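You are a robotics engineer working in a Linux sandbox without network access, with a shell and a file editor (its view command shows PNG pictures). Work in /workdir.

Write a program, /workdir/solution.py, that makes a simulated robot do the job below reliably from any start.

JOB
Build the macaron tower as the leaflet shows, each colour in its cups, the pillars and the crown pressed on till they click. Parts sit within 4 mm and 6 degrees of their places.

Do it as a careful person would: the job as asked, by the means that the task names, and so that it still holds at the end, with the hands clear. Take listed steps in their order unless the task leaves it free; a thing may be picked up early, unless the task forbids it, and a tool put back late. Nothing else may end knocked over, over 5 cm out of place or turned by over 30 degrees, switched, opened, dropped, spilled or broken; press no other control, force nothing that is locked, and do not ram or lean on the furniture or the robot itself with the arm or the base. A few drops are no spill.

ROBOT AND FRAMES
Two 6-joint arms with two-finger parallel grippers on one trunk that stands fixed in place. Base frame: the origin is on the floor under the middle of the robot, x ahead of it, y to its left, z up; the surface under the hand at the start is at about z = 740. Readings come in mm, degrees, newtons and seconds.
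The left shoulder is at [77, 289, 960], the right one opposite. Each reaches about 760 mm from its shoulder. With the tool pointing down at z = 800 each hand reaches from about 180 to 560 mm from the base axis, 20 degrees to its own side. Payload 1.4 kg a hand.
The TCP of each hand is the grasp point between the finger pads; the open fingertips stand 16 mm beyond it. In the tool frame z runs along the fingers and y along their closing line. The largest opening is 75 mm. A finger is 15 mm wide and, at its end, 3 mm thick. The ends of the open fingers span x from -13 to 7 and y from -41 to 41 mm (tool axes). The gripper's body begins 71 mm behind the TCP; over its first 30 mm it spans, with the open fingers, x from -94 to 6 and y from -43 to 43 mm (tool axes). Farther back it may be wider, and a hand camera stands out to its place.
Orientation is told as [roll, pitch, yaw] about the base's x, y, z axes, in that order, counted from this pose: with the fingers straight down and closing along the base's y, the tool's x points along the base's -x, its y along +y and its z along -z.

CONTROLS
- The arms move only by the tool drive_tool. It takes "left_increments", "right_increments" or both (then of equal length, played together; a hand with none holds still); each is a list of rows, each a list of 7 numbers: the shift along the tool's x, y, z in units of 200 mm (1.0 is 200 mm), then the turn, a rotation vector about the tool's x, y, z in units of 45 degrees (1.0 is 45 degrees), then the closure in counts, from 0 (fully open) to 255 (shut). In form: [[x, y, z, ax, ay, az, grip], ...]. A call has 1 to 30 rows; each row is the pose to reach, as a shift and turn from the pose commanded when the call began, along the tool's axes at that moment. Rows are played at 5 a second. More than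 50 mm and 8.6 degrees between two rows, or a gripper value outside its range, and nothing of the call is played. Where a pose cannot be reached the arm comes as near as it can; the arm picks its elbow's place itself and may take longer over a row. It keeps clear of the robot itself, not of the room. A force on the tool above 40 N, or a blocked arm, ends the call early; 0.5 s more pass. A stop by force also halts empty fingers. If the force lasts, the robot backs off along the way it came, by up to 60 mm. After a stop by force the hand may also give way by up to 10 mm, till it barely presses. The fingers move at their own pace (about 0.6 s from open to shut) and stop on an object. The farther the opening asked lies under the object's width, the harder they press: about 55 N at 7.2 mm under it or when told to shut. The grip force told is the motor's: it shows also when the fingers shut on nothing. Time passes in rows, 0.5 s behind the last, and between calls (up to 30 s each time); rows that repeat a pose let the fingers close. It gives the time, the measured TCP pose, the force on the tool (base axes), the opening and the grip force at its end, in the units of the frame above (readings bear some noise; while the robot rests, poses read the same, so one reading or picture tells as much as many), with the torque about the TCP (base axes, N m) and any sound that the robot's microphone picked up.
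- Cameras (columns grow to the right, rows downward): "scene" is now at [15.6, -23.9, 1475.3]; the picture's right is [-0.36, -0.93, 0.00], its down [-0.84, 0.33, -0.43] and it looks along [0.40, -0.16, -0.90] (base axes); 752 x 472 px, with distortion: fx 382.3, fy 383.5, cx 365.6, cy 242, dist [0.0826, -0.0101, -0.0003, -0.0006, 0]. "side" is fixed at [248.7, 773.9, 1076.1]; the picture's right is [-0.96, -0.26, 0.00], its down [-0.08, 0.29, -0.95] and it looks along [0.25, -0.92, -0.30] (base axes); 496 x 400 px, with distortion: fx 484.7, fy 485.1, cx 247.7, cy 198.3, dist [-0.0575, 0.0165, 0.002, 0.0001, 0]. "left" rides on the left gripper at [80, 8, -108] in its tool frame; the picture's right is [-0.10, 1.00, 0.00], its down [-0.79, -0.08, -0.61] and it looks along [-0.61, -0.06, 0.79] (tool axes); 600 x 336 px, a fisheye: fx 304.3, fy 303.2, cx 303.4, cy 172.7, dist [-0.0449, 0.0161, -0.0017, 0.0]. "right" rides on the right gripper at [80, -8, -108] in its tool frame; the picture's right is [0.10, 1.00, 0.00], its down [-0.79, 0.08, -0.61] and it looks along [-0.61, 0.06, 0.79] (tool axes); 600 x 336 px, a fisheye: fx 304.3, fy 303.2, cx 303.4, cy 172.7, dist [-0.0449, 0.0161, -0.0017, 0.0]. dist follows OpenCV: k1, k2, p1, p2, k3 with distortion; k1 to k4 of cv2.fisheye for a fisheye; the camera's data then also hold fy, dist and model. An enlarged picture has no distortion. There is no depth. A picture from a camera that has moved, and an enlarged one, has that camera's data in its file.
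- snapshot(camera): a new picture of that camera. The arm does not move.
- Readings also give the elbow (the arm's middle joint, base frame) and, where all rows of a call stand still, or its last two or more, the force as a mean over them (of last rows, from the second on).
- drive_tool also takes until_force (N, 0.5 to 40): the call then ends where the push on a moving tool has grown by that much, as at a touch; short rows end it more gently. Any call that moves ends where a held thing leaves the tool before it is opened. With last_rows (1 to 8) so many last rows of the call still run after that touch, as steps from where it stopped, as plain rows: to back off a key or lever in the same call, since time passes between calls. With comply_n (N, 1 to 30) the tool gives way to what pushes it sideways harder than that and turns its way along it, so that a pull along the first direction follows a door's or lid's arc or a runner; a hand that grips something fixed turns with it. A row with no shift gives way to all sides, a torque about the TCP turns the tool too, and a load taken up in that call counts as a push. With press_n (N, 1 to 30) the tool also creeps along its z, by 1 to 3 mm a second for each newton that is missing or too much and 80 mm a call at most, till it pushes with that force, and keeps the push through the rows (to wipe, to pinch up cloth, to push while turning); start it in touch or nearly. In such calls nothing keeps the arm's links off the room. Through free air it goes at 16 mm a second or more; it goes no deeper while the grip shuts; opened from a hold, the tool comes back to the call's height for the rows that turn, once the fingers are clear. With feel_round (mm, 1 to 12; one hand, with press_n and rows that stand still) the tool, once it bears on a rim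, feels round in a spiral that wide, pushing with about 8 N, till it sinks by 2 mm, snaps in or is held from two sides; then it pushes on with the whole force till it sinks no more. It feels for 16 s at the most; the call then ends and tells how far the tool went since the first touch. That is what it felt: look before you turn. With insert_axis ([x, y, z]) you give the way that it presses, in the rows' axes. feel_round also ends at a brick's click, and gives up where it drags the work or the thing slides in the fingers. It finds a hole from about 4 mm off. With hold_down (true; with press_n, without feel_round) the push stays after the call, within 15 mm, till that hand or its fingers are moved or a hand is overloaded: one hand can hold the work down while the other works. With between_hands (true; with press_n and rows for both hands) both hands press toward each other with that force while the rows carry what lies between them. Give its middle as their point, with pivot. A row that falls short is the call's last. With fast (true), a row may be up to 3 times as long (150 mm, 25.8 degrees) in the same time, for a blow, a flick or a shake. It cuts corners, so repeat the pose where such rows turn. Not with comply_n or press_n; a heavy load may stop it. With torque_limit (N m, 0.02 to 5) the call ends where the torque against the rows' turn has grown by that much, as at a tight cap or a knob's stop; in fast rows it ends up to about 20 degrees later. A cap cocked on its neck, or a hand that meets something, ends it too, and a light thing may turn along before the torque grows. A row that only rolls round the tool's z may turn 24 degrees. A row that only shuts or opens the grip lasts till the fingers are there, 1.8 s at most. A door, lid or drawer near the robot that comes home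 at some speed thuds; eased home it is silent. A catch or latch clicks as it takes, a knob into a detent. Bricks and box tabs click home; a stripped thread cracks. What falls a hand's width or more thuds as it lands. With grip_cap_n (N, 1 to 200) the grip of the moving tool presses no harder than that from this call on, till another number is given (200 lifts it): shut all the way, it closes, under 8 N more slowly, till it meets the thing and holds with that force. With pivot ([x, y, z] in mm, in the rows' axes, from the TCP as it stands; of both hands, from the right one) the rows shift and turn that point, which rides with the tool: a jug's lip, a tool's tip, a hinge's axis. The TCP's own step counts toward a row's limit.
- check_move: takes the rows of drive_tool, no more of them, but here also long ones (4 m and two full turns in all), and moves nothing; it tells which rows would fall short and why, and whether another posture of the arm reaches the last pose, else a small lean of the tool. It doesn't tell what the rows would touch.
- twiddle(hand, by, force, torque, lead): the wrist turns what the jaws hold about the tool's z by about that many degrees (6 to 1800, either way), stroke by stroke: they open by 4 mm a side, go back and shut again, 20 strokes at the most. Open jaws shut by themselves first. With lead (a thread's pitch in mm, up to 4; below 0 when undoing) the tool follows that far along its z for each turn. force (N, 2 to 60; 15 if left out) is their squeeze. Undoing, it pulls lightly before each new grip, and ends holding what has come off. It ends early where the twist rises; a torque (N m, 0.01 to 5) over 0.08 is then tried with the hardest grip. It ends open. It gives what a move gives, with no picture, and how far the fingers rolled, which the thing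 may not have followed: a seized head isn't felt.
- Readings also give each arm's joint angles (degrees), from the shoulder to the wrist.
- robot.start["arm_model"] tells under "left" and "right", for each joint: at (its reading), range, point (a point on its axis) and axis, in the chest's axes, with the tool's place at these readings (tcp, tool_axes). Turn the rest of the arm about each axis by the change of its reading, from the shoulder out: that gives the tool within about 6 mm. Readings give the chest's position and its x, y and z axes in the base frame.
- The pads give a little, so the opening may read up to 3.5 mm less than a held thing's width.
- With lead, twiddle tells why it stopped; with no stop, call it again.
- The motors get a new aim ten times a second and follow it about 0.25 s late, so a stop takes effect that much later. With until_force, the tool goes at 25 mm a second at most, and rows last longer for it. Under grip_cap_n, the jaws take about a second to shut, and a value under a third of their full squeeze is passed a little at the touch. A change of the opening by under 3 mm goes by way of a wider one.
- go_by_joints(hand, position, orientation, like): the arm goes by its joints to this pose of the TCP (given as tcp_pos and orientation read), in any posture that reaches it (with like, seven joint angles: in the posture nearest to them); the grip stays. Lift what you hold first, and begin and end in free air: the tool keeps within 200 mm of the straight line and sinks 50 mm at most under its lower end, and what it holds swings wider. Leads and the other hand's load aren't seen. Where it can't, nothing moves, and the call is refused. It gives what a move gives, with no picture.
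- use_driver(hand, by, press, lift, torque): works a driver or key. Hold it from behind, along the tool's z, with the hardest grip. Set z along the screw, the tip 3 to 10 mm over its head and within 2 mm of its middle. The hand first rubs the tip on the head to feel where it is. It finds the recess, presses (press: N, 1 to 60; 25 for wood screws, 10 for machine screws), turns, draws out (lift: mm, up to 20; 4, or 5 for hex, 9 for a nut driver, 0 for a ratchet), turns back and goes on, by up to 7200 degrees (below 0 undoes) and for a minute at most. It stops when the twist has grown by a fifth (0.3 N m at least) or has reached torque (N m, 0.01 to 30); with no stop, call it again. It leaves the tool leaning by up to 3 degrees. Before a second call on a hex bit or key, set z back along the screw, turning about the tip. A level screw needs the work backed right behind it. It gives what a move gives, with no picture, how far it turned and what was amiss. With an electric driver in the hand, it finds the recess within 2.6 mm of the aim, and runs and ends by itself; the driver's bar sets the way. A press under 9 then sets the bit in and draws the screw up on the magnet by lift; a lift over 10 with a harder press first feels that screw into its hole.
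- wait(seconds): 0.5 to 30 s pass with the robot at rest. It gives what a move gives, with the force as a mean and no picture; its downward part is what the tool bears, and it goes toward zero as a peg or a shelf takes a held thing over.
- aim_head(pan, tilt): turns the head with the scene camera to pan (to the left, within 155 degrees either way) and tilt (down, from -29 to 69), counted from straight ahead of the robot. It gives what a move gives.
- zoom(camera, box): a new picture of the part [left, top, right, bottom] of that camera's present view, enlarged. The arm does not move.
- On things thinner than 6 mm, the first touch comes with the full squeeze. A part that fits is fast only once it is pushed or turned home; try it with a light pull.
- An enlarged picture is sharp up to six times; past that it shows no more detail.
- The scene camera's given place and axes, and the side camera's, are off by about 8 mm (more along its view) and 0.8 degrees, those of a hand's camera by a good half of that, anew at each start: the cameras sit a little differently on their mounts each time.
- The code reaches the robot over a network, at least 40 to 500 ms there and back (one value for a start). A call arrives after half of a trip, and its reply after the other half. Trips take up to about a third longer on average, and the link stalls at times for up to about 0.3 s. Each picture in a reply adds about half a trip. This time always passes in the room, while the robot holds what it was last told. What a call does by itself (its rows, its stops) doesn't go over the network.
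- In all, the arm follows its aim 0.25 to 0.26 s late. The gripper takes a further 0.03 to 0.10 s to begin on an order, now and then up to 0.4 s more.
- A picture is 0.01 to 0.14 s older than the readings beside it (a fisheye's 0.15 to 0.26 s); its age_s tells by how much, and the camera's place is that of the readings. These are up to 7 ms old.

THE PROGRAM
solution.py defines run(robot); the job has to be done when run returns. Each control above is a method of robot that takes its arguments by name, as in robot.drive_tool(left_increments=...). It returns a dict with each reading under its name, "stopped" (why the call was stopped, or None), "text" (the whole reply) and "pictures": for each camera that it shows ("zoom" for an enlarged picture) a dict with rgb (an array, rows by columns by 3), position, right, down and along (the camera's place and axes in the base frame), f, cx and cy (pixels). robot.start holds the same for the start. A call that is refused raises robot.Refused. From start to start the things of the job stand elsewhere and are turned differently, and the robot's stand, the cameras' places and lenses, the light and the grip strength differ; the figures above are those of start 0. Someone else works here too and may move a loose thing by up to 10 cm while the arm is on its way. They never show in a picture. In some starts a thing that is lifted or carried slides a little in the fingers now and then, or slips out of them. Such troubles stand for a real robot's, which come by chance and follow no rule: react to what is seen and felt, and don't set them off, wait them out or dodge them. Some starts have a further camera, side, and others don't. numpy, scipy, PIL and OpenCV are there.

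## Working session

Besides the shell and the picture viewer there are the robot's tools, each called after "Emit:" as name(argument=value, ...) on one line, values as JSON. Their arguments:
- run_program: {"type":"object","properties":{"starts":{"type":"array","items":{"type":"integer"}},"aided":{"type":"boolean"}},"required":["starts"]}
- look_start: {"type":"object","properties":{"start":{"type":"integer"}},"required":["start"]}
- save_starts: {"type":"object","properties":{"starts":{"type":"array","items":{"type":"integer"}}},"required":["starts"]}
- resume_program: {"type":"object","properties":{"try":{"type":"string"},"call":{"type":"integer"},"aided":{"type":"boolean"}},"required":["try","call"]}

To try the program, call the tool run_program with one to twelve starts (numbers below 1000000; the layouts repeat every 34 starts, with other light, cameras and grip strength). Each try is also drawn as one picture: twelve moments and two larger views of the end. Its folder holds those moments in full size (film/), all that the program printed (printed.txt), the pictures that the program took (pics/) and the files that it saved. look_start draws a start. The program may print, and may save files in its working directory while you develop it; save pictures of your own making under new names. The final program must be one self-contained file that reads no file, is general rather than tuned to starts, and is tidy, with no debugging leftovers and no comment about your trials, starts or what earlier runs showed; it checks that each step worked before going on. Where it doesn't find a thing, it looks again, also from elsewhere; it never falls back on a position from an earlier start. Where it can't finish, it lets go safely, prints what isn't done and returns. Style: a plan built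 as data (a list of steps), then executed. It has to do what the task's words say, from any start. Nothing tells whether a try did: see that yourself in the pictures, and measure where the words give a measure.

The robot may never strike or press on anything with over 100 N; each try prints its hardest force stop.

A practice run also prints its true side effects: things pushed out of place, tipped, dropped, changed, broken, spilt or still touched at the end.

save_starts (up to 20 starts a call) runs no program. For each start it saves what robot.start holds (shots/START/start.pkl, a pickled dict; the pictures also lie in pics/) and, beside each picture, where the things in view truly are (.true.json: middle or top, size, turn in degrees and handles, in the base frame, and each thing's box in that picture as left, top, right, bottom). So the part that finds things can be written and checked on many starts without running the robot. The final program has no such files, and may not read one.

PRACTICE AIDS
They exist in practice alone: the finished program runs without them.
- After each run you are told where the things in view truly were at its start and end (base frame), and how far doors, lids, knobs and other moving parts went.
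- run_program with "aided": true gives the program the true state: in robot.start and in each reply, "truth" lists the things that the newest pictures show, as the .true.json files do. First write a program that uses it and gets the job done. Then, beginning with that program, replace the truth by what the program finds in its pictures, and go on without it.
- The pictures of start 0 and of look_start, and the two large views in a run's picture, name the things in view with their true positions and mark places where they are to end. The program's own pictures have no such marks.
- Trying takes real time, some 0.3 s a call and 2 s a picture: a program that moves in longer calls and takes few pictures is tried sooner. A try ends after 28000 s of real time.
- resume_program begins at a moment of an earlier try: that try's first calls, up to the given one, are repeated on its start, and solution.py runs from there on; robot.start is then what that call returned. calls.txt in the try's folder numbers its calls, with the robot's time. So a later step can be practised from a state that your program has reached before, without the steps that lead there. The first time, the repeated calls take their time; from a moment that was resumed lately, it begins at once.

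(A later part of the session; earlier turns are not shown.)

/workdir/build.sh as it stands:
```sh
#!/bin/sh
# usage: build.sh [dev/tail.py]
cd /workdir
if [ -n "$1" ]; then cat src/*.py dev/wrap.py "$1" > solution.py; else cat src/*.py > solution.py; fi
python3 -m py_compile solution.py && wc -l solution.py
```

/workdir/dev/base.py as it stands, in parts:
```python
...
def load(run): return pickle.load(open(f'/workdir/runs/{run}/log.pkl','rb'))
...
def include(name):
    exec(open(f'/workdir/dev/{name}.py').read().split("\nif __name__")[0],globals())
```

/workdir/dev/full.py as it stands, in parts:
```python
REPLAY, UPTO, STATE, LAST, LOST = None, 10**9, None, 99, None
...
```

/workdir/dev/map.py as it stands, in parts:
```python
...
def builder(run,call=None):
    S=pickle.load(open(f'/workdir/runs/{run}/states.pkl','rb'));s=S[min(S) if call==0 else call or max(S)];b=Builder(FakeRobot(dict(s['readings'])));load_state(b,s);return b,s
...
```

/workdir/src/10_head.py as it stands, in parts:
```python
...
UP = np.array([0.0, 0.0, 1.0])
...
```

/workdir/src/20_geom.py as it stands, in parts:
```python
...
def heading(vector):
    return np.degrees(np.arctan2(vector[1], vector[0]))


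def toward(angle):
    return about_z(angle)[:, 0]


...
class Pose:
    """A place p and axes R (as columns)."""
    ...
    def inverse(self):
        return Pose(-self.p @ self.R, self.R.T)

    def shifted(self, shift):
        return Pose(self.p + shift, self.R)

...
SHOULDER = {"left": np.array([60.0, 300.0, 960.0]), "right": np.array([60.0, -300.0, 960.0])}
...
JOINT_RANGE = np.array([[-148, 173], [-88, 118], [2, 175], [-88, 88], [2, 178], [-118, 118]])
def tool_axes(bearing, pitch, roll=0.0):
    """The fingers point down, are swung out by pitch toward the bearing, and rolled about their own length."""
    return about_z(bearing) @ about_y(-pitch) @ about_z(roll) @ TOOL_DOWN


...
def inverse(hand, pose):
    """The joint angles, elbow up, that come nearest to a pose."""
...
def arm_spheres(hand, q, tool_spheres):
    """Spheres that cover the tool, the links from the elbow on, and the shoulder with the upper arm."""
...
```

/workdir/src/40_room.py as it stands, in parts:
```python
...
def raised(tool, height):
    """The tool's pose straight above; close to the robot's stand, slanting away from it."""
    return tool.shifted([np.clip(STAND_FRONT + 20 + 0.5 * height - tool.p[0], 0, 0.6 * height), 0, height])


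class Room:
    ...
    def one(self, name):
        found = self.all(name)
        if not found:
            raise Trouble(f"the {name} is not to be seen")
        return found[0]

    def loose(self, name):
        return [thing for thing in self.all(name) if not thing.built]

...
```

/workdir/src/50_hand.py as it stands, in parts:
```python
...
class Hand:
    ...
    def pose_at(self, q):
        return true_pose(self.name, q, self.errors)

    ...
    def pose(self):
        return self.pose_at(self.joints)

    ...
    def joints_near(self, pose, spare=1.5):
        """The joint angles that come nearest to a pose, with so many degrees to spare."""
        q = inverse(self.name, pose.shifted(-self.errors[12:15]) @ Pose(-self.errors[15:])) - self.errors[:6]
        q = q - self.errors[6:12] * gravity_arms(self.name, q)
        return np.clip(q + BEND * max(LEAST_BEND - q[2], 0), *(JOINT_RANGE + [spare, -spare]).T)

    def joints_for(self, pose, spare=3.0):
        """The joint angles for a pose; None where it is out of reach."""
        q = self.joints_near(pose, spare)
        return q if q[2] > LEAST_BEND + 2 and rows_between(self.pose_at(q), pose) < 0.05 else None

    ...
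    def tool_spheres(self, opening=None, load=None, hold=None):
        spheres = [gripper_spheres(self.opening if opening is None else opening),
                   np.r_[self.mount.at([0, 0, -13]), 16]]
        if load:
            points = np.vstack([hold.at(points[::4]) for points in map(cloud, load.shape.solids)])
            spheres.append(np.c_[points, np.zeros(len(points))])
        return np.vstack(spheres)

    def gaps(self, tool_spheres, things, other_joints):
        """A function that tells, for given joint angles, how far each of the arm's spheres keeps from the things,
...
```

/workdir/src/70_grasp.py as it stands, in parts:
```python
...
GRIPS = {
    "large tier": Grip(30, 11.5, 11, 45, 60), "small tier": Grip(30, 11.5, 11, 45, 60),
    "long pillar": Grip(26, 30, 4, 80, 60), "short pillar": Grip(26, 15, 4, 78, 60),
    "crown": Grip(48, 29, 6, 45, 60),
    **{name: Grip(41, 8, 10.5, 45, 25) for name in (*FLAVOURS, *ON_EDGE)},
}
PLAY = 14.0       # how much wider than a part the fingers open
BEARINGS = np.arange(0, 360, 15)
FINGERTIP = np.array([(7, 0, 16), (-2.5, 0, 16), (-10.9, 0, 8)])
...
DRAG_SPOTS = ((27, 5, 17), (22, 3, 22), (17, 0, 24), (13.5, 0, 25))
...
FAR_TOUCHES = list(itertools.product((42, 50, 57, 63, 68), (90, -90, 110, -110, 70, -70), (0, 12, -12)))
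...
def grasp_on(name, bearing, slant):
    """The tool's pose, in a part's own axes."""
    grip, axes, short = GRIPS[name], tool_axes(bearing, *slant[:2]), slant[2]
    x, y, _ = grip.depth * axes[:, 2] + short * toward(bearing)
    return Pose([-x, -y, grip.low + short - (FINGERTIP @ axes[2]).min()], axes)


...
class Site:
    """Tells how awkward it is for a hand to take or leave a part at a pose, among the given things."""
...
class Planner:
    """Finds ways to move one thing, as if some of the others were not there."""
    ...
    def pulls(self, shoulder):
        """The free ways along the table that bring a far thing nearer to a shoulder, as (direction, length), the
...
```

```bash
cd /workdir && tail -n 45 runs/037_start23/notes.txt | cut -c1-260; echo ------; tail -n 40 runs/037_start14/notes.txt | cut -c1-260
```

```text
[129]  DRAG pink [736.1 -41.2 738.3] right lean 57 cost 18.0 -> [732.4 -13.5 738.3]
[131]   jaw 0 [ 0.1  0.1 -0.1]
[133]   located pink [ 5.3 -0.4 -0.   0.2]
[135]   settled 0 [0.8 0.  0.8]
[136]   touch [ 5.2  0.1 16.7  0.1 -2.  -0.6] F [-3.3 -1.7  2.7]
[137]   touch [ 4.1 -2.   9.3  0.4 -1.7 -0.3] F [-2.6 -1.8  2.7]
[141]   located pink [ 2.  -3.7  0.1  0.2]
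[141]   dragged to [741.2 -29.4 738.4]
[141]   !! TROUBLE in attempt : the pink is out of reach
[142]   jaw 40 [-1.1 -0.1 -1.1]
[143]   !! TROUBLE in attempt : the pink is out of reach
[143]   !! TROUBLE in attempt : the pink is out of reach
[143]   !! TROUBLE in attempt : the pink is out of reach
[143]   !! TROUBLE in attempt : the pink is out of reach
[143]   !! TROUBLE in attempt : the pink is out of reach
[143]   !! TROUBLE in attempt : the pink is out of reach
[143]   !! TROUBLE in attempt : the pink is out of reach
[143]   !! TROUBLE in attempt : the pink is out of reach
[143]   !! TROUBLE in attempt : the pink is out of reach
[143]   !! TROUBLE in attempt : the pink is out of reach
[143]   !! TROUBLE in attempt : the pink is out of reach
Traceback (most recent call last):
  File "solution.py", line 2135, in run
    try: main(REC)
         ~~~~^^^^^
  File "solution.py", line 2203, in main
    else: b.build()
          ~~~~~~~^^
  File "solution.py", line 2070, in build
    self.carry_out()
    ~~~~~~~~~~~~~~^^
  File "solution.py", line 2058, in carry_out
    self.attempt(step, MOST_OFF[min(tries[step], len(MOST_OFF)) - 1])
    ~~~~~~~~~~~~^^^^^^^^^^^^^^^^^^^^^^^^^^^^^^^^^^^^^^^^^^^^^^^^^^^^^
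  File "solution.py", line 2159, in g
    try: r=f(*a,**k)
           ~^^^^^^^^
  File "solution.py", line 2024, in attempt
    way = self.fetch(step)
  File "solution.py", line 2019, in fetch
    self.bring_nearer(min(fallen or things, key=lambda thing: thing.pose.p[0]), goal)
    ~~~~~~~~~~~~~~~~~^^^^^^^^^^^^^^^^^^^^^^^^^^^^^^^^^^^^^^^^^^^^^^^^^^^^^^^^^^^^^^^^
  File "solution.py", line 1986, in bring_nearer
    raise Trouble(f"the {thing.name} is out of reach")
<run_path>.Trouble: the pink is out of reach
------
[197]   jaw 55.0 [-0.3 -0.3  0.5]
[199]   tower base [ 0.1  0.5  0.6 -0. ] z0 0.9 twist 0.0 
[200]   VERDICT yellow [0.5 0.2 0. ] True
[200] STEP 6 ('press', 'long pillar', 'base') t 485.2
[200]   !! TROUBLE in attempt : the long pillar is out of reach
[200]   !! TROUBLE in attempt : the long pillar is out of reach
[200]   !! TROUBLE in attempt : the long pillar is out of reach
[200]   !! TROUBLE in attempt : the long pillar is out of reach
[200]   !! TROUBLE in attempt : the long pillar is out of reach
[200]   !! TROUBLE in attempt : the long pillar is out of reach
[200]   !! TROUBLE in attempt : the long pillar is out of reach
[200]   !! TROUBLE in attempt : the long pillar is out of reach
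[200]   !! TROUBLE in attempt : the long pillar is out of reach
[200]   !! TROUBLE in attempt : the long pillar is out of reach
[200]   !! TROUBLE in attempt : the long pillar is out of reach
[200]   !! TROUBLE in attempt : the long pillar is out of reach
Traceback (most recent call last):
  File "solution.py", line 2135, in run
    try: main(REC)
         ~~~~^^^^^
  File "solution.py", line 2203, in main
    else: b.build()
          ~~~~~~~^^
  File "solution.py", line 2070, in build
    self.carry_out()
    ~~~~~~~~~~~~~~^^
  File "solution.py", line 2058, in carry_out
    self.attempt(step, MOST_OFF[min(tries[step], len(MOST_OFF)) - 1])
    ~~~~~~~~~~~~^^^^^^^^^^^^^^^^^^^^^^^^^^^^^^^^^^^^^^^^^^^^^^^^^^^^^
  File "solution.py", line 2159, in g
    try: r=f(*a,**k)
           ~^^^^^^^^
  File "solution.py", line 2024, in attempt
    way = self.fetch(step)
  File "solution.py", line 2019, in fetch
    self.bring_nearer(min(fallen or things, key=lambda thing: thing.pose.p[0]), goal)
    ~~~~~~~~~~~~~~~~~^^^^^^^^^^^^^^^^^^^^^^^^^^^^^^^^^^^^^^^^^^^^^^^^^^^^^^^^^^^^^^^^
  File "solution.py", line 1986, in bring_nearer
    raise Trouble(f"the {thing.name} is out of reach")
<run_path>.Trouble: the long pillar is out of reach
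```

```bash
cd /workdir && cat dev/full.py dev/pl.py dev/map.py | cut -c1-220
```

```text
REPLAY, UPTO, STATE, LAST, LOST = None, 10**9, None, 99, None
exec(open('/workdir/dev/cfg.py').read())
def pz(p): return None if p is None else (p.p.copy(), p.R.copy())
def zp(t): return None if t is None else Pose(*t)
def dump_state(b):
    r=b.room; ix=lambda t: None if t is None or t not in r.things else r.things.index(t)
    return dict(things=[(t.name,pz(t.pose),ix(t.host)) for t in r.things], furn=[pz(r.tray),pz(r.leaflet),pz(r.table)], half=r.table_half, top=r.unexplored_top,
        hands={h.name:dict(errors=h.errors,mount=pz(h.mount),cast=h.cast,grip=h.grip,load=ix(h.load),hold=pz(h.hold),aim=h.aim,slack=h.slack,snags=[pz(x) for x in h.snags]) for h in b.hands}, readings={k:v for k,v in b.h
def load_state(b,s):
    r=b.room; r.things=[Thing(n,zp(p)) for n,p,_ in s['things']]
    for t,(_,_,h) in zip(r.things,s['things']): t.host=None if h is None else r.things[h]
    r.tray,r.leaflet,r.table=map(zp,s['furn']); r.table_half=s['half']; r.unexplored_top=s['top']
    for h in b.hands:
        d=s['hands'][h.name]; h.errors,h.mount,h.cast,h.grip,h.hold,h.aim,h.slack=d['errors'],zp(d['mount']),d['cast'],d['grip'],zp(d['hold']),d['aim'],d['slack']
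        h.snags=[zp(x) for x in d.get('snags',[])]; h.load=None if d['load'] is None else r.things[d['load']]
STATES={}; CUR=[]; VIEWS={}; BUILDER=None
def trace(owner,name,before=None,after=None):
    f=owner[name] if isinstance(owner,dict) else getattr(owner,name)
    def g(*a,**k):
        c=before(*a,**k) if before else None
        try: r=f(*a,**k)
        except Trouble as e:
            if not getattr(e,'told',0): note('  !! TROUBLE in',name,':',e); e.told=1
            raise
        if after: after(r,c,*a,**k)
        return r
    owner.__setitem__(name,g) if isinstance(owner,dict) else setattr(owner,name,g)
def leanof(w): return round(float(np.degrees(np.arccos(-w.grasp.R[2,2]))))
def step_begin(b,step,*a):
    if CUR==[step]: return
    CUR[:]=[step]
    STATES[len(REC.log)-1]=dict(dump_state(b),step=PLAN.index(step)); pickle.dump(STATES,open('states.pkl','wb')); note('STEP',PLAN.index(step),step,'t',max(e['r'].get('t') or 0 for e in REC.log[-5:]))
    if PLAN.index(step)>=LAST: raise StopIteration('missing %s'%dict(missing(b.room)))
trace(Builder,'take',lambda b,t,w: note(' take',t.name,t.pose.p,w.hand.name,'lean',leanof(w),'cost %.1f'%w.cost,'->',w.goal.p),lambda r,c,b,t,w: note('  held w',w.hand.opening,'off',(w.grasp@w.hand.hold).p))
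trace(Builder,'locate',lambda b,h,t,f:t.pose,lambda v,c,b,h,t,f: note('  located',t.name,c.change_to(t.pose)[[0,1,2,5]]))
trace(globals(),'sight_tower',lambda r,v,*a:r.deck.pose,lambda ok,c,r,v,*a: note('  tower',r.deck.name,c.change_to(r.deck.pose)[[0,1,2,5]],'z0 %.1f'%(r.one('base').pose.p[2]-TABLE),'twist %.1f'%wrap(r.deck.pose.yaw-r.one
trace(globals(),'review',lambda r,v:{t:t.pose.p for t in r.things},lambda _,c,r,v:[note('  MOVED',t.name,c[t],t.pose.p) for t in c if flat_distance(c[t],t.pose.p)>6])
trace(Builder,'drag',lambda b,t,w: note(' DRAG',t.name,t.pose.p,w.hand.name,'lean',leanof(w),'cost %.1f'%w.cost,'->',w.goal.p),lambda r,c,b,t,w: note('  dragged to',t.pose.p))
trace(Builder,'attempt',step_begin);trace(Builder,'free_hands');trace(Builder,'search',lambda b,n:any(missing(b.room)[x] for x in n) and note(' SEARCH',n))
trace(Hand,'set_opening',lambda h,*a,**k:h.pose,lambda r,c,h,o,**k: note('  jaw',o,c.change_to(h.pose)[:3]))
trace(Hand,'glide',None,lambda r,c,h,g,*a,**k: note('  touch',g.change_to(h.pose),'F',h.reading('contact_force')) if k.get('touching') else 0)
trace(Builder,'sight_load',lambda b,v: v.hand.hold,lambda r,c,b,v: note('  load',c.change_to(v.hand.hold)))
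trace(Hand,'settle',lambda *a:len(REC.log),lambda r,c,h,g,*a,**k: note('  settled',len(REC.log)-c,g.change_to(h.pose)[:3]))
def after_look(v,c,h,*a,**k): VIEWS[len(REC.log)-1]=dump_state(BUILDER); pickle.dump(VIEWS,open('views.pkl','wb'))
trace(Hand,'look',None,after_look)
def after_call(r,c,h,control,**k):
    extra=[l for l in r.get('text','').split('\n') if l and not l.startswith(('t:','left_','right_','chest','head','left j','right j'))]
    if control=='drive_tool' and (extra or 'press_n' in k): note('  >>',{a:b for a,b in k.items() if 'incre' not in a and a!='insert_axis'},*extra,'at',h.pose.p,'F',h.reading('contact_force'))
trace(Hand,'call',None,after_call);trace(Hand,'push',lambda h,*a:len(REC.log),lambda r,c,h,g,*a:note('  PUSHED',len(REC.log)-c))
def after_sight(f,c,r,v,t,sp,*a):
    if CUR and sp[0]==3: note('  VERDICT',t.name,place_for(CUR[0],r).change_to(f.pose)[:3],'%.2f %d'%(f.share,f.count))
trace(Builder,'sight_in_cup',None,lambda ok,c,b,h,t,p:note('  VERDICT',t.name,p.change_to(t.pose)[:3],ok))
trace(Hand,'follow',None,lambda r,c,h,path,pace=1,touching=False:(not touching and np.linalg.norm(forward(h.name,path[-1]).p-h.read_pose.p)>10) and note('  SHORT',h.read_pose.p-forward(h.name,path[-1]).p))
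trace(globals(),'sight',None,after_sight)
trace(Builder,'untwist',lambda b,m:abs(b.room.twist)>m and note(' UNTWIST',b.room.twist));trace(Builder,'find_tower',lambda b,h:note(' FIND TOWER'))
exec(open('/workdir/dev/more.py').read())
def main(robot):
    global BUILDER, survey, PLAN_TODO
    b=BUILDER=Builder(robot)
    if STATE:
        S=pickle.load(open(f'/workdir/runs/{STATE[0]}/states.pkl','rb')); s=S.get(STATE[1]) or dict(pickle.load(open(f'/workdir/runs/{STATE[0]}/views.pkl','rb'))[STATE[1]],step=S[max(c for c in S if c<=STATE[1])]['step']
        for step in PLAN[:s['step']]: b.done[step]=min((t for t in b.room.things if t.name==step[1] and t.built),key=lambda t:np.linalg.norm(t.pose.p-place_for(step,b.room).p))
        if len(STATE)>2: del PLAN[s['step']+STATE[2]:]
        b.carry_out()
    else: b.build()
    b.withdraw(); note('FINISHED')
    return b
run = wrapped(main, REPLAY, UPTO)
# pl.py RUN[:call]... : plays the rest of the plan on the model alone
exec(open('/workdir/dev/base.py').read());include('map')
np.set_printoptions(precision=0,suppress=True,linewidth=200)
def slant_of(w): return 'lean %.0f tilt %.0f'%(np.degrees(np.arccos(-w.grasp.R[2,2])),np.degrees(np.arcsin(w.grasp.R[2,1])))
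def play(b,s,quiet=True):
    def move(t,w):
        d=lambda p:flat_distance(p,SHOULDER[w.hand.name])
        if not quiet or d(t.pose.p)>675 or t.name!=cur[0][1]: print('   ','DRAG' if w.dragged else 'carry',t.name,t.pose.p[:2],'%.0f'%d(t.pose.p),w.hand.name,slant_of(w),'cost %.0f'%w.cost,'->',w.goal.p[:2],'%.0f'%d(w.go
        t.pose=w.goal.shifted(-DRAG_SLIP*unit(w.goal.p-t.pose.p)) if w.dragged else w.goal
    held=[];cur=[None];b.move=move;b.search=lambda n:None;b.take=lambda t,w:held.append(t)
    for h in b.hands: h.snags=[];h.load=None
    for step in PLAN[s['step']:]:
        cur[0]=step;b.done={x:b.room.one("base") for x in PLAN[:PLAN.index(step)]}
        b.make_room()
        try: w=b.fetch(step)
        except Trouble as e: print('   FAIL',step,e);return False
        t=held[-1];t.pose=place_for(step,b.room);t.host=b.room.one(step[2])
        if w.cost>16: print('    hard',step,w.hand.name,slant_of(w),'%.0f'%w.cost)
    return True
if __name__=='__main__':
  for a in sys.argv[1:]:
    run,_,c=a.partition(':');b,s=builder(run,int(c) if c else None);t=time.time();print(a);play(b,s);print('    %.0f s'%(time.time()-t),flush=True)
# map.py RUN[:call]... : the model of the room from above
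exec(open('/workdir/dev/base.py').read());include('see')
COL=dict(pink=(180,130,255),yellow=(0,220,255),green=(80,200,100),brown=(40,70,120),purple=(200,80,150),blue=(230,150,50),gold=(0,150,200),white=(235,235,235))
def builder(run,call=None):
    S=pickle.load(open(f'/workdir/runs/{run}/states.pkl','rb'));s=S[min(S) if call==0 else call or max(S)];b=Builder(FakeRobot(dict(s['readings'])));load_state(b,s);return b,s
def plan_view(b,k=.62):
    im=np.full((int(720*k),int(1270*k),3),255,'u1');u=lambda p:(int((470-p[1])*k),int((870-p[0])*k));r=b.room
    sq=np.array([(1,1),(1,-1),(-1,-1),(-1,1)])
    for P,half,c in((r.table,r.table_half,(220,190,160)),(r.tray,TRAY_HALF,(200,210,210))): cv2.fillPoly(im,[np.array([u(p) for p in P.at(np.c_[sq*half,np.zeros(4)])])],c)
    cv2.fillPoly(im,[np.array([u(p) for p in r.leaflet.at(np.c_[sq*[LEAFLET_DEPTH/2,LEAFLET_HALF_WIDTH]+[LEAFLET_DEPTH/2,0],np.zeros(4)])])],(150,150,150))
    for h in SIDE:
        for R in(690,740): cv2.circle(im,u(SHOULDER[h]),int(R*k),(0,0,255) if h=='left' else (255,0,0),1)
    for t in sorted(r.things,key=lambda t:t.pose.p[2]):
        cv2.circle(im,u(t.pose.p),int(t.shape.radius*k),COL[t.shape.colour],-1);cv2.circle(im,u(t.pose.p),int(t.shape.radius*k),(0,0,0),1)
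        d=min(flat_distance(t.pose.p,SHOULDER[h]) for h in SIDE)
        if d>670: cv2.putText(im,'%d'%d,u(t.pose.p+[25,15,0]),0,.4,(0,0,0),1)
    return im
if __name__=='__main__':
    ims=[]
    for a in sys.argv[1:]:
        run,_,c=a.partition(':');b,s=builder(run,int(c) if c else None);im=plan_view(b);cv2.putText(im,a,(5,15),0,.5,(0,0,0),1);ims.append(im)
    sheet(ims,2)
```

```bash
cd /workdir && grep -E "STEP|DRAG|dragged|TROUBLE|take" runs/037_start23/notes.txt | cut -c1-200 | head -30; python3 - <<'E'
import pickle
for r in ('037_start23','037_start14'):
    V=pickle.load(open(f'/workdir/runs/{r}/views.pkl','rb')); print(r,max(V))
    for n,p,h in V[max(V)]['things']: print('  ',n,p[0].round(),h)
E
cd dev && sed -i 's|S=pickle.load(open(f./workdir/runs/{run}/states.pkl.,.rb.));s=S\[min(S) if call==0 else call or max(S)\];|S=pickle.load(open(f"/workdir/runs/{run}/states.pkl","rb"));s=S.get(min(S) if call==0 else call or max(S)) or dict(pickle.load(open(f"/workdir/runs/{run}/views.pkl","rb"))[call],step=S[max(c for c in S if c<=call)]["step"]);|' map.py && python3 map.py 037_start23:141 037_start14
```

```text
[45] STEP 0 ('fill', 'pink', 'base', 0) t 88.6
[45]  take pink [ 549.1 -137.1  738.8] right lean 0 cost 1.5 -> [ 400.6 -280.8  758.3]
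[66] STEP 1 ('fill', 'yellow', 'base', 60) t 154.1
[66]  take yellow [360.1  59.1 744.2] right lean 0 cost 0.1 -> [ 442.2 -229.   764.4]
[84] STEP 2 ('fill', 'pink', 'base', 120) t 185.9
[84]  take pink [599.  206.4 740. ] left lean 30 cost 7.2 -> [ 418.3 -165.1  764.4]
[107] STEP 3 ('fill', 'yellow', 'base', 180) t 227.8
[107]  take yellow [490.2 131.9 743.7] left lean 20 cost 5.8 -> [ 351.1 -154.2  761.9]
[129] STEP 4 ('fill', 'pink', 'base', 240) t 265.9
[129]  DRAG pink [736.1 -41.2 738.3] right lean 57 cost 18.0 -> [732.4 -13.5 738.3]
[141]   dragged to [741.2 -29.4 738.4]
[141]   !! TROUBLE in attempt : the pink is out of reach
[143]   !! TROUBLE in attempt : the pink is out of reach
[143]   !! TROUBLE in attempt : the pink is out of reach
[143]   !! TROUBLE in attempt : the pink is out of reach
[143]   !! TROUBLE in attempt : the pink is out of reach
[143]   !! TROUBLE in attempt : the pink is out of reach
[143]   !! TROUBLE in attempt : the pink is out of reach
[143]   !! TROUBLE in attempt : the pink is out of reach
[143]   !! TROUBLE in attempt : the pink is out of reach
[143]   !! TROUBLE in attempt : the pink is out of reach
[143]   !! TROUBLE in attempt : the pink is out of reach
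[143]   !! TROUBLE in attempt : the pink is out of reach
037_start23 141
   base [ 376. -218.  744.] None
   large tier [ 395. -591.  740.] None
   small tier [ 581. -659.  740.] None
   yellow [ 443. -229.  762.] 0
   long pillar [ 524. -346.  740.] None
   brown [318. 203. 740.] None
   purple [507. -43. 744.] None
   purple [ 535. -243.  739.] None
   purple [407. 200. 740.] None
   pink [ 401. -281.  762.] 0
   pink [ 421. -165.  762.] 0
   yellow [ 354. -155.  762.] 0
   brown [556. 120. 744.] None
   crown [ 428. -454.  740.] None
   green [640.  56. 742.] None
   blue [518.  33. 744.] None
   green [639. 127. 743.] None
   yellow [740. 108. 737.] None
   pink [739. -26. 738.] None
   short pillar [ 339. -384.  740.] None
037_start14 200
   base [ 314. -275.  741.] None
   large tier [ 218. -531.  740.] None
   small tier [ 427. -697.  740.] None
   yellow [ 316. -207.  759.] 0
   yellow [ 371. -311.  759.] 0
   yellow [ 254. -307.  760.] None
   brown [ 227. -125.  740.] None
   long pillar [ 173. -270.  740.] None
   green [307.  65. 743.] None
   purple [ 303. -124.  739.] None
   purple [286. -29. 743.] None
   purple [379.  -3. 743.] None
   brown [490.  49. 744.] None
   pink [ 256. -239.  759.] 0
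   crown [ 369. -491.  740.] None
   green [397. 217. 740.] None
   blue [466. -23. 743.] None
   pink [ 311. -344.  759.] 0
   pink [ 373. -244.  759.] 0
   short pillar [ 415. -567.  740.] None
```

View /workdir/dev/t.png

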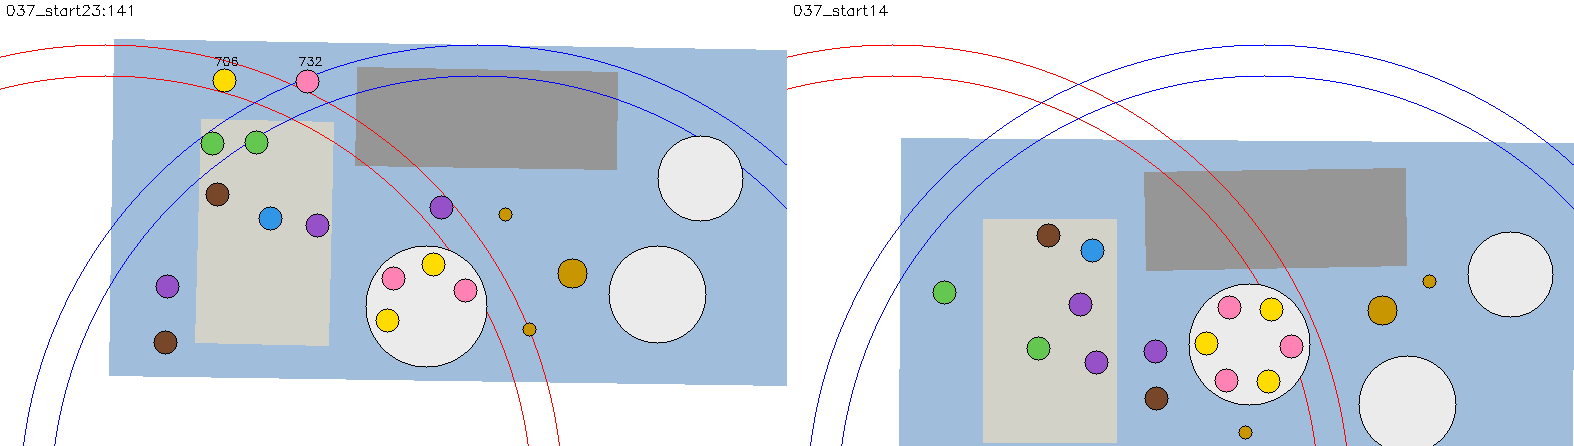

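```bash
cd /workdir/dev && cat > z1.py <<'E'
exec(open('/workdir/dev/base.py').read());include('map')
np.set_printoptions(precision=1,suppress=True,linewidth=200)
def why(site,grasp):
    tool=site.pose@grasp; out=[]
    for share in (0,1,0.4):
        q=site.hand.joints_for(raised(tool,share*GRIPS[site.name].rise),4.0)
        if q is None:
            qq=inverse(site.hand.name,raised(tool,share*GRIPS[site.name].rise)); lim=np.minimum(qq-JOINT_RANGE[:,0],JOINT_RANGE[:,1]-qq)
            return (-99,'reach share %s j%d %.1f'%(share,lim.argmin(),lim.min()),qq)
        g=site.gaps(q); n=len(site.caution)
        r=np.r_[g[:n]/site.caution,g[n:]/3.5]; i=r.argmin()
        sp=np.vstack(arm_spheres(site.hand.name,q,site.hand.tool_spheres(GRIPS[site.name].width+PLAY))[:2])
        out.append((r[i],'share %s sphere %d gap %.1f at %s'%(share,i,g[i],sp[i]),q))
    return min(out,key=lambda o:o[0])
if __name__=='__main__':
  for call in (0,None):
    b,s=builder('037_start14',call); t=b.room.one('long pillar'); print(t.pose.p)
    P=Planner(b.hands,t); site=P.starts[0]
    res=[]
    for lean in (-55,-45,-36,-28,-20,-10,0,10,20,30,38,45,55):
      for roll in (0,):
        r=max(((*why(site,grasp_on(t.name,br,(lean,roll,0))),br) for br in BEARINGS),key=lambda r:r[0])
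        print(lean,roll,'%.2f'%r[0],*r[1:])
E
python3 z1.py; grep -n -E "long pillar|fell short" ../runs/033_start14/notes.txt | cut -c1-250 | head -20
```

```text
[ 172.9 -269.6  740.2]
-55 0 -5.28 share 0 sphere 58 gap -12.3 at [ 255.3 -260.7  748.9    3.7] [ 23.5  52.9 117.7  62.5  95.1   2. ] 30
-45 0 -3.12 share 0 sphere 60 gap -8.2 at [ 275.2 -270.3  753.7    4. ] [ 14.6  43.4 125.   54.7  90.2   5.7] 15
-36 0 0.83 share 0 sphere 36 gap 0.8 at [ 161.8 -293.4  784.4   -0. ] [  6.4  33.9 132.9  46.9  86.3  11.4] 0
-28 0 1.13 share 0 sphere 36 gap 1.1 at [ 162.3 -293.1  784.5   -0. ] [  7.   25.5 139.2  40.9  87.   12.5] 0
-20 0 -2.25 share 0 sphere 79 gap -7.2 at [ 121.2 -268.1  922.9   16. ] [  7.8  17.  145.4  35.1  87.8  13.7] 0
-10 0 -6.17 share 0 sphere 43 gap -10.7 at [ 155.9 -311.   829.9    3.7] [  3.3   4.6 154.6  27.8  87.6  24.6] 345
0 0 -7.66 share 0.4 sphere 79 gap -24.5 at [  96.3 -265.7  930.9   16. ] [ 10.1  -9.8 153.5  33.7  91.1  16.6] 0
10 0 -9.33 share 1 sphere 79 gap -29.9 at [ 103.8 -264.2  962.7   16. ] [ 10.9 -22.9 148.1  42.2  93.3  17.2] 0
20 0 -17.98 share 0 sphere 23 gap -28.8 at [ 136.8 -272.7  824.5    2.6] [   8.8  -15.3  165.5   34.4   72.  -105.8] 120
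30 0 -21.02 share 0 sphere 12 gap -36.6 at [ 130.1 -308.4  822.9    3.7] [  -6.4  -11.   164.8   34.9   62.6 -107.7] 105
38 0 -20.96 share 0 sphere 43 gap -36.5 at [ 113.5 -265.9  814.8    3.7] [ 55.6 -14.6 169.9  31.8 128.6 110.3] 315
45 0 -20.18 share 0 sphere 12 gap -35.1 at [ 111.2 -293.1  813.4    3.7] [ -33.3   -7.6  170.1   31.3   47.9 -108.1] 75
55 0 -99.00 reach share 0 j2 -5.7 [ 92.  -33.6 180.7  39.5 144.7  98. ] 0
[ 172.9 -269.6  740.2]
-55 0 -5.25 share 0 sphere 88 gap -18.4 at [ 351.1 -173.7  780.7   40. ] [ 23.5  52.9 117.7  62.5  95.1   2. ] 30
-45 0 -3.41 share 0 sphere 60 gap -9.0 at [ 275.2 -270.3  753.7    4. ] [ 14.6  43.4 125.   54.7  90.2   5.7] 15
-36 0 -2.45 share 0 sphere 27 gap -5.7 at [ 251.3 -223.2  773.9    3.7] [ 14.6  34.3 132.   47.6  90.3   5.9] 15
-28 0 1.02 share 0 sphere 58 gap 2.4 at [ 255.3 -305.9  790.7    3.7] [  7.   25.5 139.2  40.9  87.   12.5] 0
-20 0 -2.25 share 0 sphere 79 gap -7.2 at [ 121.2 -268.1  922.9   16. ] [  7.8  17.  145.4  35.1  87.8  13.7] 0
-10 0 -6.17 share 0 sphere 43 gap -10.7 at [ 155.9 -311.   829.9    3.7] [  3.3   4.6 154.6  27.8  87.6  24.6] 345
0 0 -7.66 share 0.4 sphere 79 gap -24.5 at [  96.3 -265.7  930.9   16. ] [ 10.1  -9.8 153.5  33.7  91.1  16.6] 0
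10 0 -9.33 share 1 sphere 79 gap -29.9 at [ 103.8 -264.2  962.7   16. ] [ 10.9 -22.9 148.1  42.2  93.3  17.2] 0
20 0 -17.98 share 0 sphere 23 gap -28.8 at [ 136.8 -272.7  824.5    2.6] [   8.8  -15.3  165.5   34.4   72.  -105.8] 120
30 0 -21.02 share 0 sphere 12 gap -36.6 at [ 130.1 -308.4  822.9    3.7] [  -6.4  -11.   164.8   34.9   62.6 -107.7] 105
38 0 -20.96 share 0 sphere 43 gap -36.5 at [ 113.5 -265.9  814.8    3.7] [ 55.6 -14.6 169.9  31.8 128.6 110.3] 315
45 0 -20.18 share 0 sphere 12 gap -35.1 at [ 111.2 -293.1  813.4    3.7] [ -33.3   -7.6  170.1   31.3   47.9 -108.1] 75
55 0 -99.00 reach share 0 j2 -5.7 [ 92.  -33.6 180.7  39.5 144.7  98. ] 0
2:[48]  take long pillar [ 172.3 -269.8  740.2] right lean 36 cost 18.8 -> [ 299. -456.  740.]
4:[51]   located long pillar [ 0.8  3.4 -0.3 -0.1]
6:[52]   !! TROUBLE in glide : the right hand was stopped: a row fell short
7:[53]  take long pillar [ 173.1 -266.4  739.9] right lean 36 cost 34.1 -> [ 299. -456.  740.]
8:[54]   located long pillar [ 1.  -1.3 -0.3 -0.2]
10:[55]   !! TROUBLE in glide : the right hand was stopped: a row fell short
11:[56]  take long pillar [ 174.1 -267.7  739.7] right lean 28 cost 47.5 -> [ 271. -428.  740.]
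12:[57]   located long pillar [-0.4  0.1 -0.2 -0.2]
14:[59]   !! TROUBLE in glide : the right hand was stopped: a row fell short
15:[60]  take long pillar [ 173.7 -267.6  739.5] right lean 28 cost 52.5 -> [ 271. -428.  740.]
16:[61]   located long pillar [ 1.8 -1.1  0.8  0. ]
21:[70]   !! TROUBLE in sight_load : the long pillar does not show between the fingers
150:[250] STEP 6 ('press', 'long pillar', 'base') t 599.2
151:[250]  take long pillar [ 271.1 -429.1  740. ] right lean 0 cost 0.2 -> [ 312.5 -276.9  771.1]
153:[253]   located long pillar [-0.7  2.7  0.6 -0. ]
167:[266]   VERDICT long pillar [0.5 0.1 0. ] 0.96 55
168:[266] STEP 7 ('stack', 'large tier', 'long pillar') t 636.5
```

```bash
cd /workdir/dev && cat > z2.py <<'E'
exec(open('/workdir/dev/base.py').read());include('map');include('z1')
np.set_printoptions(precision=1,suppress=True,linewidth=200)
b,s=builder('037_start23',141); t=max(b.room.loose('pink'),key=lambda t:t.pose.p[0]); t.pose=Pose([741.2,-29.4,738.4])
P=Planner(b.hands,t); print('leaflet',b.room.leaflet.p,b.room.leaflet.yaw,[h.errors[12:15] for h in b.hands])
for sh in SHOULDER: print(sh,[(round(heading(w)),l) for w,l in P.pulls(SHOULDER[sh])])
def why2(site,touch):
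    tool=site.pose@touch; out=[]
    for share in (0,1,0.4):
        g_=raised(tool,share*GRIPS[site.name].rise); q=site.hand.joints_for(g_,4.0)
        if q is None:
            qq=site.hand.joints_near(g_,4.0); return (-99-np.linalg.norm(site.hand.pose_at(qq).p-g_.p),'reach %s'%share,qq)
        g=site.gaps(q); n=len(site.caution); r=np.r_[g[:n]/site.caution,g[n:]/3.5]; i=r.argmin()
        sp=np.vstack(arm_spheres(site.hand.name,q,site.hand.tool_spheres(0))[:2])
        out.append((r[i],'share %s sphere %d gap %.1f at %s'%(share,i,g[i],sp[i]),q))
    return min(out,key=lambda o:o[0])
place=t.pose.p
for hand in b.hands:
  st=Site(hand,t.name,t.pose,P.others,0)
  for wa in (90,120,150,180):
    way=toward(wa)
    for behind,beyond,z in DRAG_SPOTS[::3]:
      spot=place-behind*way+beyond*toward(heading(place-SHOULDER['left']))+UP*z; res=[]
      for lean,roll,swing in FAR_TOUCHES:
        axes=tool_axes(heading(spot-SHOULDER[hand.name])+swing,lean,roll)
        touch=t.pose.inverse()@Pose(spot+2*UP-axes@FINGERTIP[:2].mean(0),axes)
        en=Site(hand,t.name,t.pose.shifted(28*way),P.others,0)
        res.append((*min(why2(st,touch),why2(en,touch),key=lambda r:r[0]),lean,roll,swing))
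      r=max(res,key=lambda r:r[0]); print(hand.name,wa,behind,'%.1f'%r[0],*r[1:])
E
python3 z2.py;  grep -n -E "DRAG|dragged|take pink" ../runs/033_start23/notes.txt | cut -c1-250 | head -20
```

```text
leaflet [ 600. -314.  740.] -1.0 [array([10. ,  0.2,  5.7]), array([-10. ,  -0.2,  -0.7])]
left [(142, np.int64(56)), (135, np.int64(60)), (127, np.int64(72)), (158, np.int64(48)), (150, np.int64(48)), (120, np.int64(84)), (165, np.int64(44)), (172, np.int64(44)), (112, np.int64(108)), (180, np.int64(44)), (-173, np.int64(44)), (105, np.int64(104)), (-165, np.int64(44)), (-158, np.int64(48)), (97, np.int64(96)), (-150, np.int64(52)), (90, np.int64(92)), (-143, np.int64(56)), (-135, np.int64(64)), (82, np.int64(96)), (-128, np.int64(64)), (75, np.int64(108))]
right [(-150, np.int64(52)), (-143, np.int64(56)), (-135, np.int64(64)), (-158, np.int64(48)), (-165, np.int64(44)), (-128, np.int64(64)), (-173, np.int64(44)), (180, np.int64(44)), (172, np.int64(44)), (-120, np.int64(60)), (165, np.int64(44)), (-113, np.int64(56)), (158, np.int64(48)), (-105, np.int64(56)), (150, np.int64(48)), (142, np.int64(56)), (-98, np.int64(52)), (135, np.int64(60)), (-90, np.int64(52)), (127, np.int64(72)), (-83, np.int64(52)), (120, np.int64(84)), (-75, np.int64(56))]
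right 90 27 -2.9 share 0 sphere 64 gap -8.2 at [614.8  28.1 757.9  20. ] [  30.8   91.3   34.6   -9.9  109.5 -103.9] 63 110 -12
right 90 13.5 -0.6 share 0 sphere 64 gap -1.6 at [616.5  57.8 788.3  20. ] [ 32.1  92.3  27.1  -3.5 109.5 -83.9] 63 90 -12
right 120 27 -3.6 share 0 sphere 79 gap -11.6 at [ 661.2 -132.3  865.9   16. ] [  28.    91.5   34.3  -10.2  107.1 -105.2] 63 110 -12
right 120 13.5 -1.1 share 0 sphere 79 gap -3.4 at [ 642.5 -133.8  846.8   16. ] [ 29.5  87.8  36.8  -9.  107.3 -85.2] 63 90 -12
right 150 27 -11.6 share 0 sphere 79 gap -37.2 at [ 683.7 -141.8  858.6   16. ] [  25.2   91.    41.   -22.9   93.8 -112.8] 68 110 0
right 150 13.5 -2.5 share 0 sphere 79 gap -7.9 at [ 647.6 -129.3  847.    16. ] [ 29.7  91.6  28.7  -4.8 107.2 -85.2] 63 90 -12
right 180 27 -13.0 share 0 sphere 79 gap -41.6 at [ 688.5 -129.4  858.8   16. ] [  26.    94.9   32.6  -18.3   93.7 -112.8] 68 110 0
right 180 13.5 -2.1 share 0 sphere 29 gap -5.5 at [627.9  57.9 769.1   4. ] [  31.4   82.4   52.   -18.6  108.3 -104.6] 63 110 -12
left 90 27 -116.5 reach 0 [  27.3   97.8   25.    -6.1   80.  -113.7] 68 -110 -12
left 90 13.5 -103.9 reach 0 [  26.5   97.3   25.    -5.6   80.  -113.7] 68 -110 -12
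left 120 27 -126.6 reach 0 [  26.7   97.6   25.    -5.9   80.  -113.7] 68 -110 -12
left 120 13.5 -109.0 reach 0 [  26.1   97.1   25.    -5.4   80.  -113.7] 68 -110 -12
left 150 27 -131.0 reach 0 [  25.7   97.5   25.    -5.8   80.  -113.7] 68 -110 -12
left 150 13.5 -111.2 reach 0 [  25.6   97.1   25.    -5.4   80.  -113.7] 68 -110 -12
left 180 27 -128.6 reach 0 [  24.7   97.5   25.    -5.8   80.  -113.7] 68 -110 -12
left 180 13.5 -110.0 reach 0 [  25.1   97.1   25.    -5.4   80.  -113.7] 68 -110 -12
2:[45]  take pink [ 549.9 -135.4  738.7] right lean 0 cost 1.6 -> [ 401.7 -279.6  758.2]
```

```bash
cd /workdir/dev && cat > z3.py <<'E'
exec(open('/workdir/dev/z2.py').read().split('place=t.pose.p')[0])
place=t.pose.p
for others in (P.others,[o for o in P.others if o.built]):
 print('---')
 for hand in b.hands:
  st=Site(hand,t.name,t.pose,others,0)
  for wa in (90,150,180,-150):
    way=toward(wa); en=Site(hand,t.name,t.pose.shifted(28*way),others,0)
    for behind,beyond,z in ((17,0,24),(13.5,0,25),(6,0,26),(0,0,26)):
      spot=place-behind*way+UP*z; res=[]
      for lean,roll,swing in FAR_TOUCHES:
        axes=tool_axes(heading(spot-SHOULDER[hand.name])+swing,lean,roll)
        touch=t.pose.inverse()@Pose(spot+2*UP-axes@FINGERTIP[:2].mean(0),axes)
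        res.append((*min(why2(st,touch),why2(en,touch),key=lambda r:r[0]),lean,roll,swing))
      r=max(res,key=lambda r:r[0]); print(hand.name,wa,behind,'%.1f'%r[0],r[1],*r[3:])
E
python3 z3.py | tail -n +4
```

```text
---
right 90 17 -0.9 share 0 sphere 64 gap -2.6 at [616.9  54.9 787.2  20. ] 63 90 -12
right 90 13.5 -0.6 share 0 sphere 64 gap -1.6 at [616.5  57.8 788.3  20. ] 63 90 -12
right 90 6 -1.2 share 0 sphere 79 gap -3.9 at [ 620.7 -133.   807.9   16. ] 68 70 -12
right 90 0 -3.4 share 0 sphere 64 gap -9.8 at [613.9  69.1 780.6  20. ] 68 90 -12
right 150 17 -3.5 share 0 sphere 79 gap -11.3 at [ 643.7 -131.8  836.1   16. ] 68 90 -12
right 150 13.5 -2.5 share 0 sphere 79 gap -7.9 at [ 647.6 -129.3  847.    16. ] 63 90 -12
right 150 6 -0.8 share 0 sphere 79 gap -2.5 at [ 642.  -126.3  847.9   16. ] 63 90 -12
right 150 0 0.2 share 0 sphere 64 gap 0.7 at [616.1  41.4 789.   20. ] 63 90 -12
right 180 17 -5.0 share 0 sphere 29 gap -13.1 at [631.7  58.  761.9   4. ] 68 110 -12
right 180 13.5 -2.1 share 0 sphere 29 gap -5.5 at [627.9  57.9 769.1   4. ] 63 110 -12
right 180 6 -1.1 share 0 sphere 79 gap -3.5 at [ 643.1 -123.6  847.9   16. ] 63 90 -12
right 180 0 0.2 share 0 sphere 64 gap 0.7 at [616.1  41.4 789.   20. ] 63 90 -12
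right -150 17 -4.0 share 0 sphere 64 gap -11.3 at [623.5  32.5 755.6  20. ] 68 110 -12
right -150 13.5 -2.5 share 0 sphere 30 gap -6.6 at [644.7  53.4 752.2   4. ] 63 110 -12
right -150 6 -1.0 share 0 sphere 79 gap -3.1 at [ 642.6 -121.   847.9   16. ] 63 90 -12
right -150 0 0.2 share 0 sphere 64 gap 0.7 at [616.1  41.4 789.   20. ] 63 90 -12
left 90 17 -105.6 reach 0 68 -110 -12
left 90 13.5 -103.9 reach 0 68 -110 -12
left 90 6 -100.4 reach 0 68 -110 -12
left 90 0 -99.6 reach 0 68 -110 -12
left 150 17 -114.9 reach 0 68 -110 -12
left 150 13.5 -111.2 reach 0 68 -110 -12
left 150 6 -103.7 reach 0 68 -110 -12
left 150 0 -5.0 share 0 sphere 68 gap -12.1 at [641.2  55.  763.   20. ] 68 -110 -12
left 180 17 -113.3 reach 0 68 -110 -12
left 180 13.5 -110.0 reach 0 68 -110 -12
left 180 6 -103.2 reach 0 68 -110 -12
left 180 0 -4.5 share 0 sphere 68 gap -10.9 at [637.6  41.1 763.1  20. ] 68 -110 -12
left -150 17 -107.8 reach 0 68 -110 -12
left -150 13.5 -105.6 reach 0 68 -110 -12
left -150 6 -101.2 reach 0 68 -110 -12
left -150 0 -3.9 share 0 sphere 68 gap -9.5 at [665.4  41.2 763.6  20. ] 68 -110 -12
---
right 90 17 0.6 share 0 sphere 79 gap 2.0 at [ 635.7 -138.8  845.6   16. ] 63 90 -12
right 90 13.5 0.7 share 0 sphere 79 gap 2.2 at [ 636.  -135.7  846.6   16. ] 63 90 -12
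right 90 6 0.4 share 0 sphere 79 gap 1.3 at [ 630.3 -130.4  837.7   16. ] 68 90 -12
right 90 0 0.3 share 0 sphere 64 gap 0.8 at [608.8  24.4 766.8  20. ] 63 110 -12
right 150 17 -2.1 share 0 sphere 79 gap -6.7 at [ 659.7 -117.2  872.9   16. ] 63 110 -12
right 150 13.5 -1.2 share 0 sphere 79 gap -3.9 at [ 657.  -115.8  873.9   16. ] 63 110 -12
right 150 6 0.3 share 0 sphere 64 gap 0.8 at [614.2  22.2 766.9  20. ] 63 110 -12
right 150 0 0.6 share 0 sphere 79 gap 1.9 at [ 658.2 -108.1  884.4   16. ] 57 110 -12
right 180 17 -4.0 share 0 sphere 64 gap -11.3 at [626.5  25.5 755.6  20. ] 68 110 -12
right 180 13.5 -1.8 share 0 sphere 79 gap -5.9 at [ 659.3 -109.7  874.    16. ] 63 110 -12
right 180 6 0.2 share 0 sphere 79 gap 0.7 at [ 652.3 -110.   874.8   16. ] 63 110 -12
right 180 0 0.6 share 0 sphere 79 gap 1.9 at [ 658.2 -108.1  884.4   16. ] 57 110 -12
right -150 17 -4.0 share 0 sphere 64 gap -11.3 at [623.5  32.5 755.6  20. ] 68 110 -12
right -150 13.5 -1.6 share 0 sphere 79 gap -5.0 at [ 658.2 -103.8  874.    16. ] 63 110 -12
right -150 6 0.3 share 0 sphere 64 gap 0.8 at [613.8  27.2 766.9  20. ] 63 110 -12
right -150 0 0.6 share 0 sphere 79 gap 1.9 at [ 658.2 -108.1  884.4   16. ] 57 110 -12
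left 90 17 -105.6 reach 0 68 -110 -12
left 90 13.5 -103.9 reach 0 68 -110 -12
left 90 6 -100.4 reach 0 68 -110 -12
left 90 0 -99.6 reach 0 68 -110 -12
left 150 17 -114.9 reach 0 68 -110 -12
left 150 13.5 -111.2 reach 0 68 -110 -12
left 150 6 -103.7 reach 0 68 -110 -12
left 150 0 -3.3 share 0 sphere 62 gap -9.3 at [619.2  -4.7 744.1  20. ] 68 -110 -12
left 180 17 -113.3 reach 0 68 -110 -12
left 180 13.5 -110.0 reach 0 68 -110 -12
left 180 6 -103.2 reach 0 68 -110 -12
left 180 0 -3.3 share 0 sphere 62 gap -9.3 at [619.2  -4.7 744.1  20. ] 68 -110 -12
left -150 17 -107.8 reach 0 68 -110 -12
left -150 13.5 -105.6 reach 0 68 -110 -12
left -150 6 -101.2 reach 0 68 -110 -12
left -150 0 -3.3 share 0 sphere 62 gap -9.3 at [619.2  -4.7 744.1  20. ] 68 -110 -12
```

```bash
cd /workdir/dev && cat > z4.py <<'E'
exec(open('/workdir/dev/z2.py').read().split('place=t.pose.p')[0])
place=t.pose.p
from scipy.optimize import minimize
for others in (P.others,[o for o in P.others if o.built]):
 print('---')
 for hand in b.hands[:1]:
  st=Site(hand,t.name,t.pose,others,0)
  for wa in (90,120,150,180):
    way=toward(wa); en=Site(hand,t.name,t.pose.shifted(28*way),others,0)
    for behind,beyond,z in DRAG_SPOTS[1:]+((0,0,26),):
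      spot=place-behind*way+UP*z+beyond*toward(heading(place-SHOULDER['left']))
      def f(x):
        lean,roll,swing=x
        axes=tool_axes(heading(spot-SHOULDER[hand.name])+swing,lean,roll)
        touch=t.pose.inverse()@Pose(spot+2*UP-axes@FINGERTIP[:2].mean(0),axes)
        r=min(why2(st,touch),why2(en,touch),key=lambda r:r[0])[0]
        return -r if r>-90 else -r-85
      r=min((minimize(f,x0,method='Nelder-Mead',options=dict(maxfev=120,initial_simplex=np.array(x0)+np.vstack([[0,0,0],np.diag([4,10,6])]))) for x0 in ([63,90,-12],[60,110,-20],[72,70,-20])),key=lambda r:r.fun)
      print(hand.name,wa,behind,'%.1f'%-r.fun,r.x)
E
python3 z4.py | tail -n +4
```

```text
---
right 90 22 -0.0 [ 66.8  81.4 -13.9]
right 90 17 0.8 [ 66.2  81.7 -13.8]
right 90 13.5 0.7 [ 67.   81.7 -13.7]
right 90 0 -0.5 [ 66.8  85.3 -11.2]
right 120 22 -2.0 [ 63.4  90.2 -14.2]
right 120 17 0.0 [ 66.1  83.6 -16.5]
right 120 13.5 0.6 [ 66.   83.1 -16.7]
right 120 0 2.0 [ 62.8  85.1 -15.8]
right 150 22 -3.8 [ 67.8 106.2 -12.3]
right 150 17 -2.5 [ 64.6  95.9 -12.9]
right 150 13.5 -1.6 [ 65.7  88.8 -14.1]
right 150 0 2.5 [ 66.2  79.7 -18. ]
right 180 22 -5.4 [ 66.1 116.   -9.1]
right 180 17 -2.7 [ 65.3 108.4 -12. ]
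right 180 13.5 -1.7 [ 62.2 109.9 -12.7]
right 180 0 2.5 [ 66.1  79.8 -18. ]
---
right 90 22 1.6 [ 65.7  98.2 -14.7]
right 90 17 2.5 [ 67.   95.8 -15.2]
right 90 13.5 2.5 [ 66.2  98.  -14.5]
right 90 0 1.5 [ 66.  101.6 -12.3]
right 120 22 -0.3 [ 67.4  98.4 -16.6]
right 120 17 1.5 [ 67.7  96.2 -17.9]
right 120 13.5 2.1 [ 69.1  94.3 -18.4]
right 120 0 3.8 [ 66.2  95.7 -18.4]
right 150 22 -3.5 [ 66.3 110.1 -12.3]
right 150 17 -0.9 [ 65.2 107.1 -14.6]
right 150 13.5 0.2 [ 64.  107.3 -15.4]
right 150 0 4.0 [ 66.5  94.6 -19.1]
right 180 22 -5.4 [ 66.1 116.   -9.1]
right 180 17 -2.4 [ 65.7 110.  -12.4]
right 180 13.5 -0.9 [ 65.5 107.4 -13.9]
right 180 0 4.0 [ 66.5  94.6 -19.1]
```

```bash
cd /workdir && cat > dev/cfg.py <<'E'
STATE=('037_start23',141); LAST=5
DRAG_SPOTS=((0,0,26),)
FAR_TOUCHES=list(itertools.product((57,62,66,70),(80,90,100,110,-80,-90,-100,-110),(0,12,-12,18,-18)))
E
./build.sh dev/full.py; sed -n 140,146p runs/037_start23/calls.txt | cut -c1-150
```

```text
2206 solution.py
140 317.7 s drive_tool
141 317.8 s snapshot
142 344.6 s drive_tool
143 346.6 s drive_tool
```

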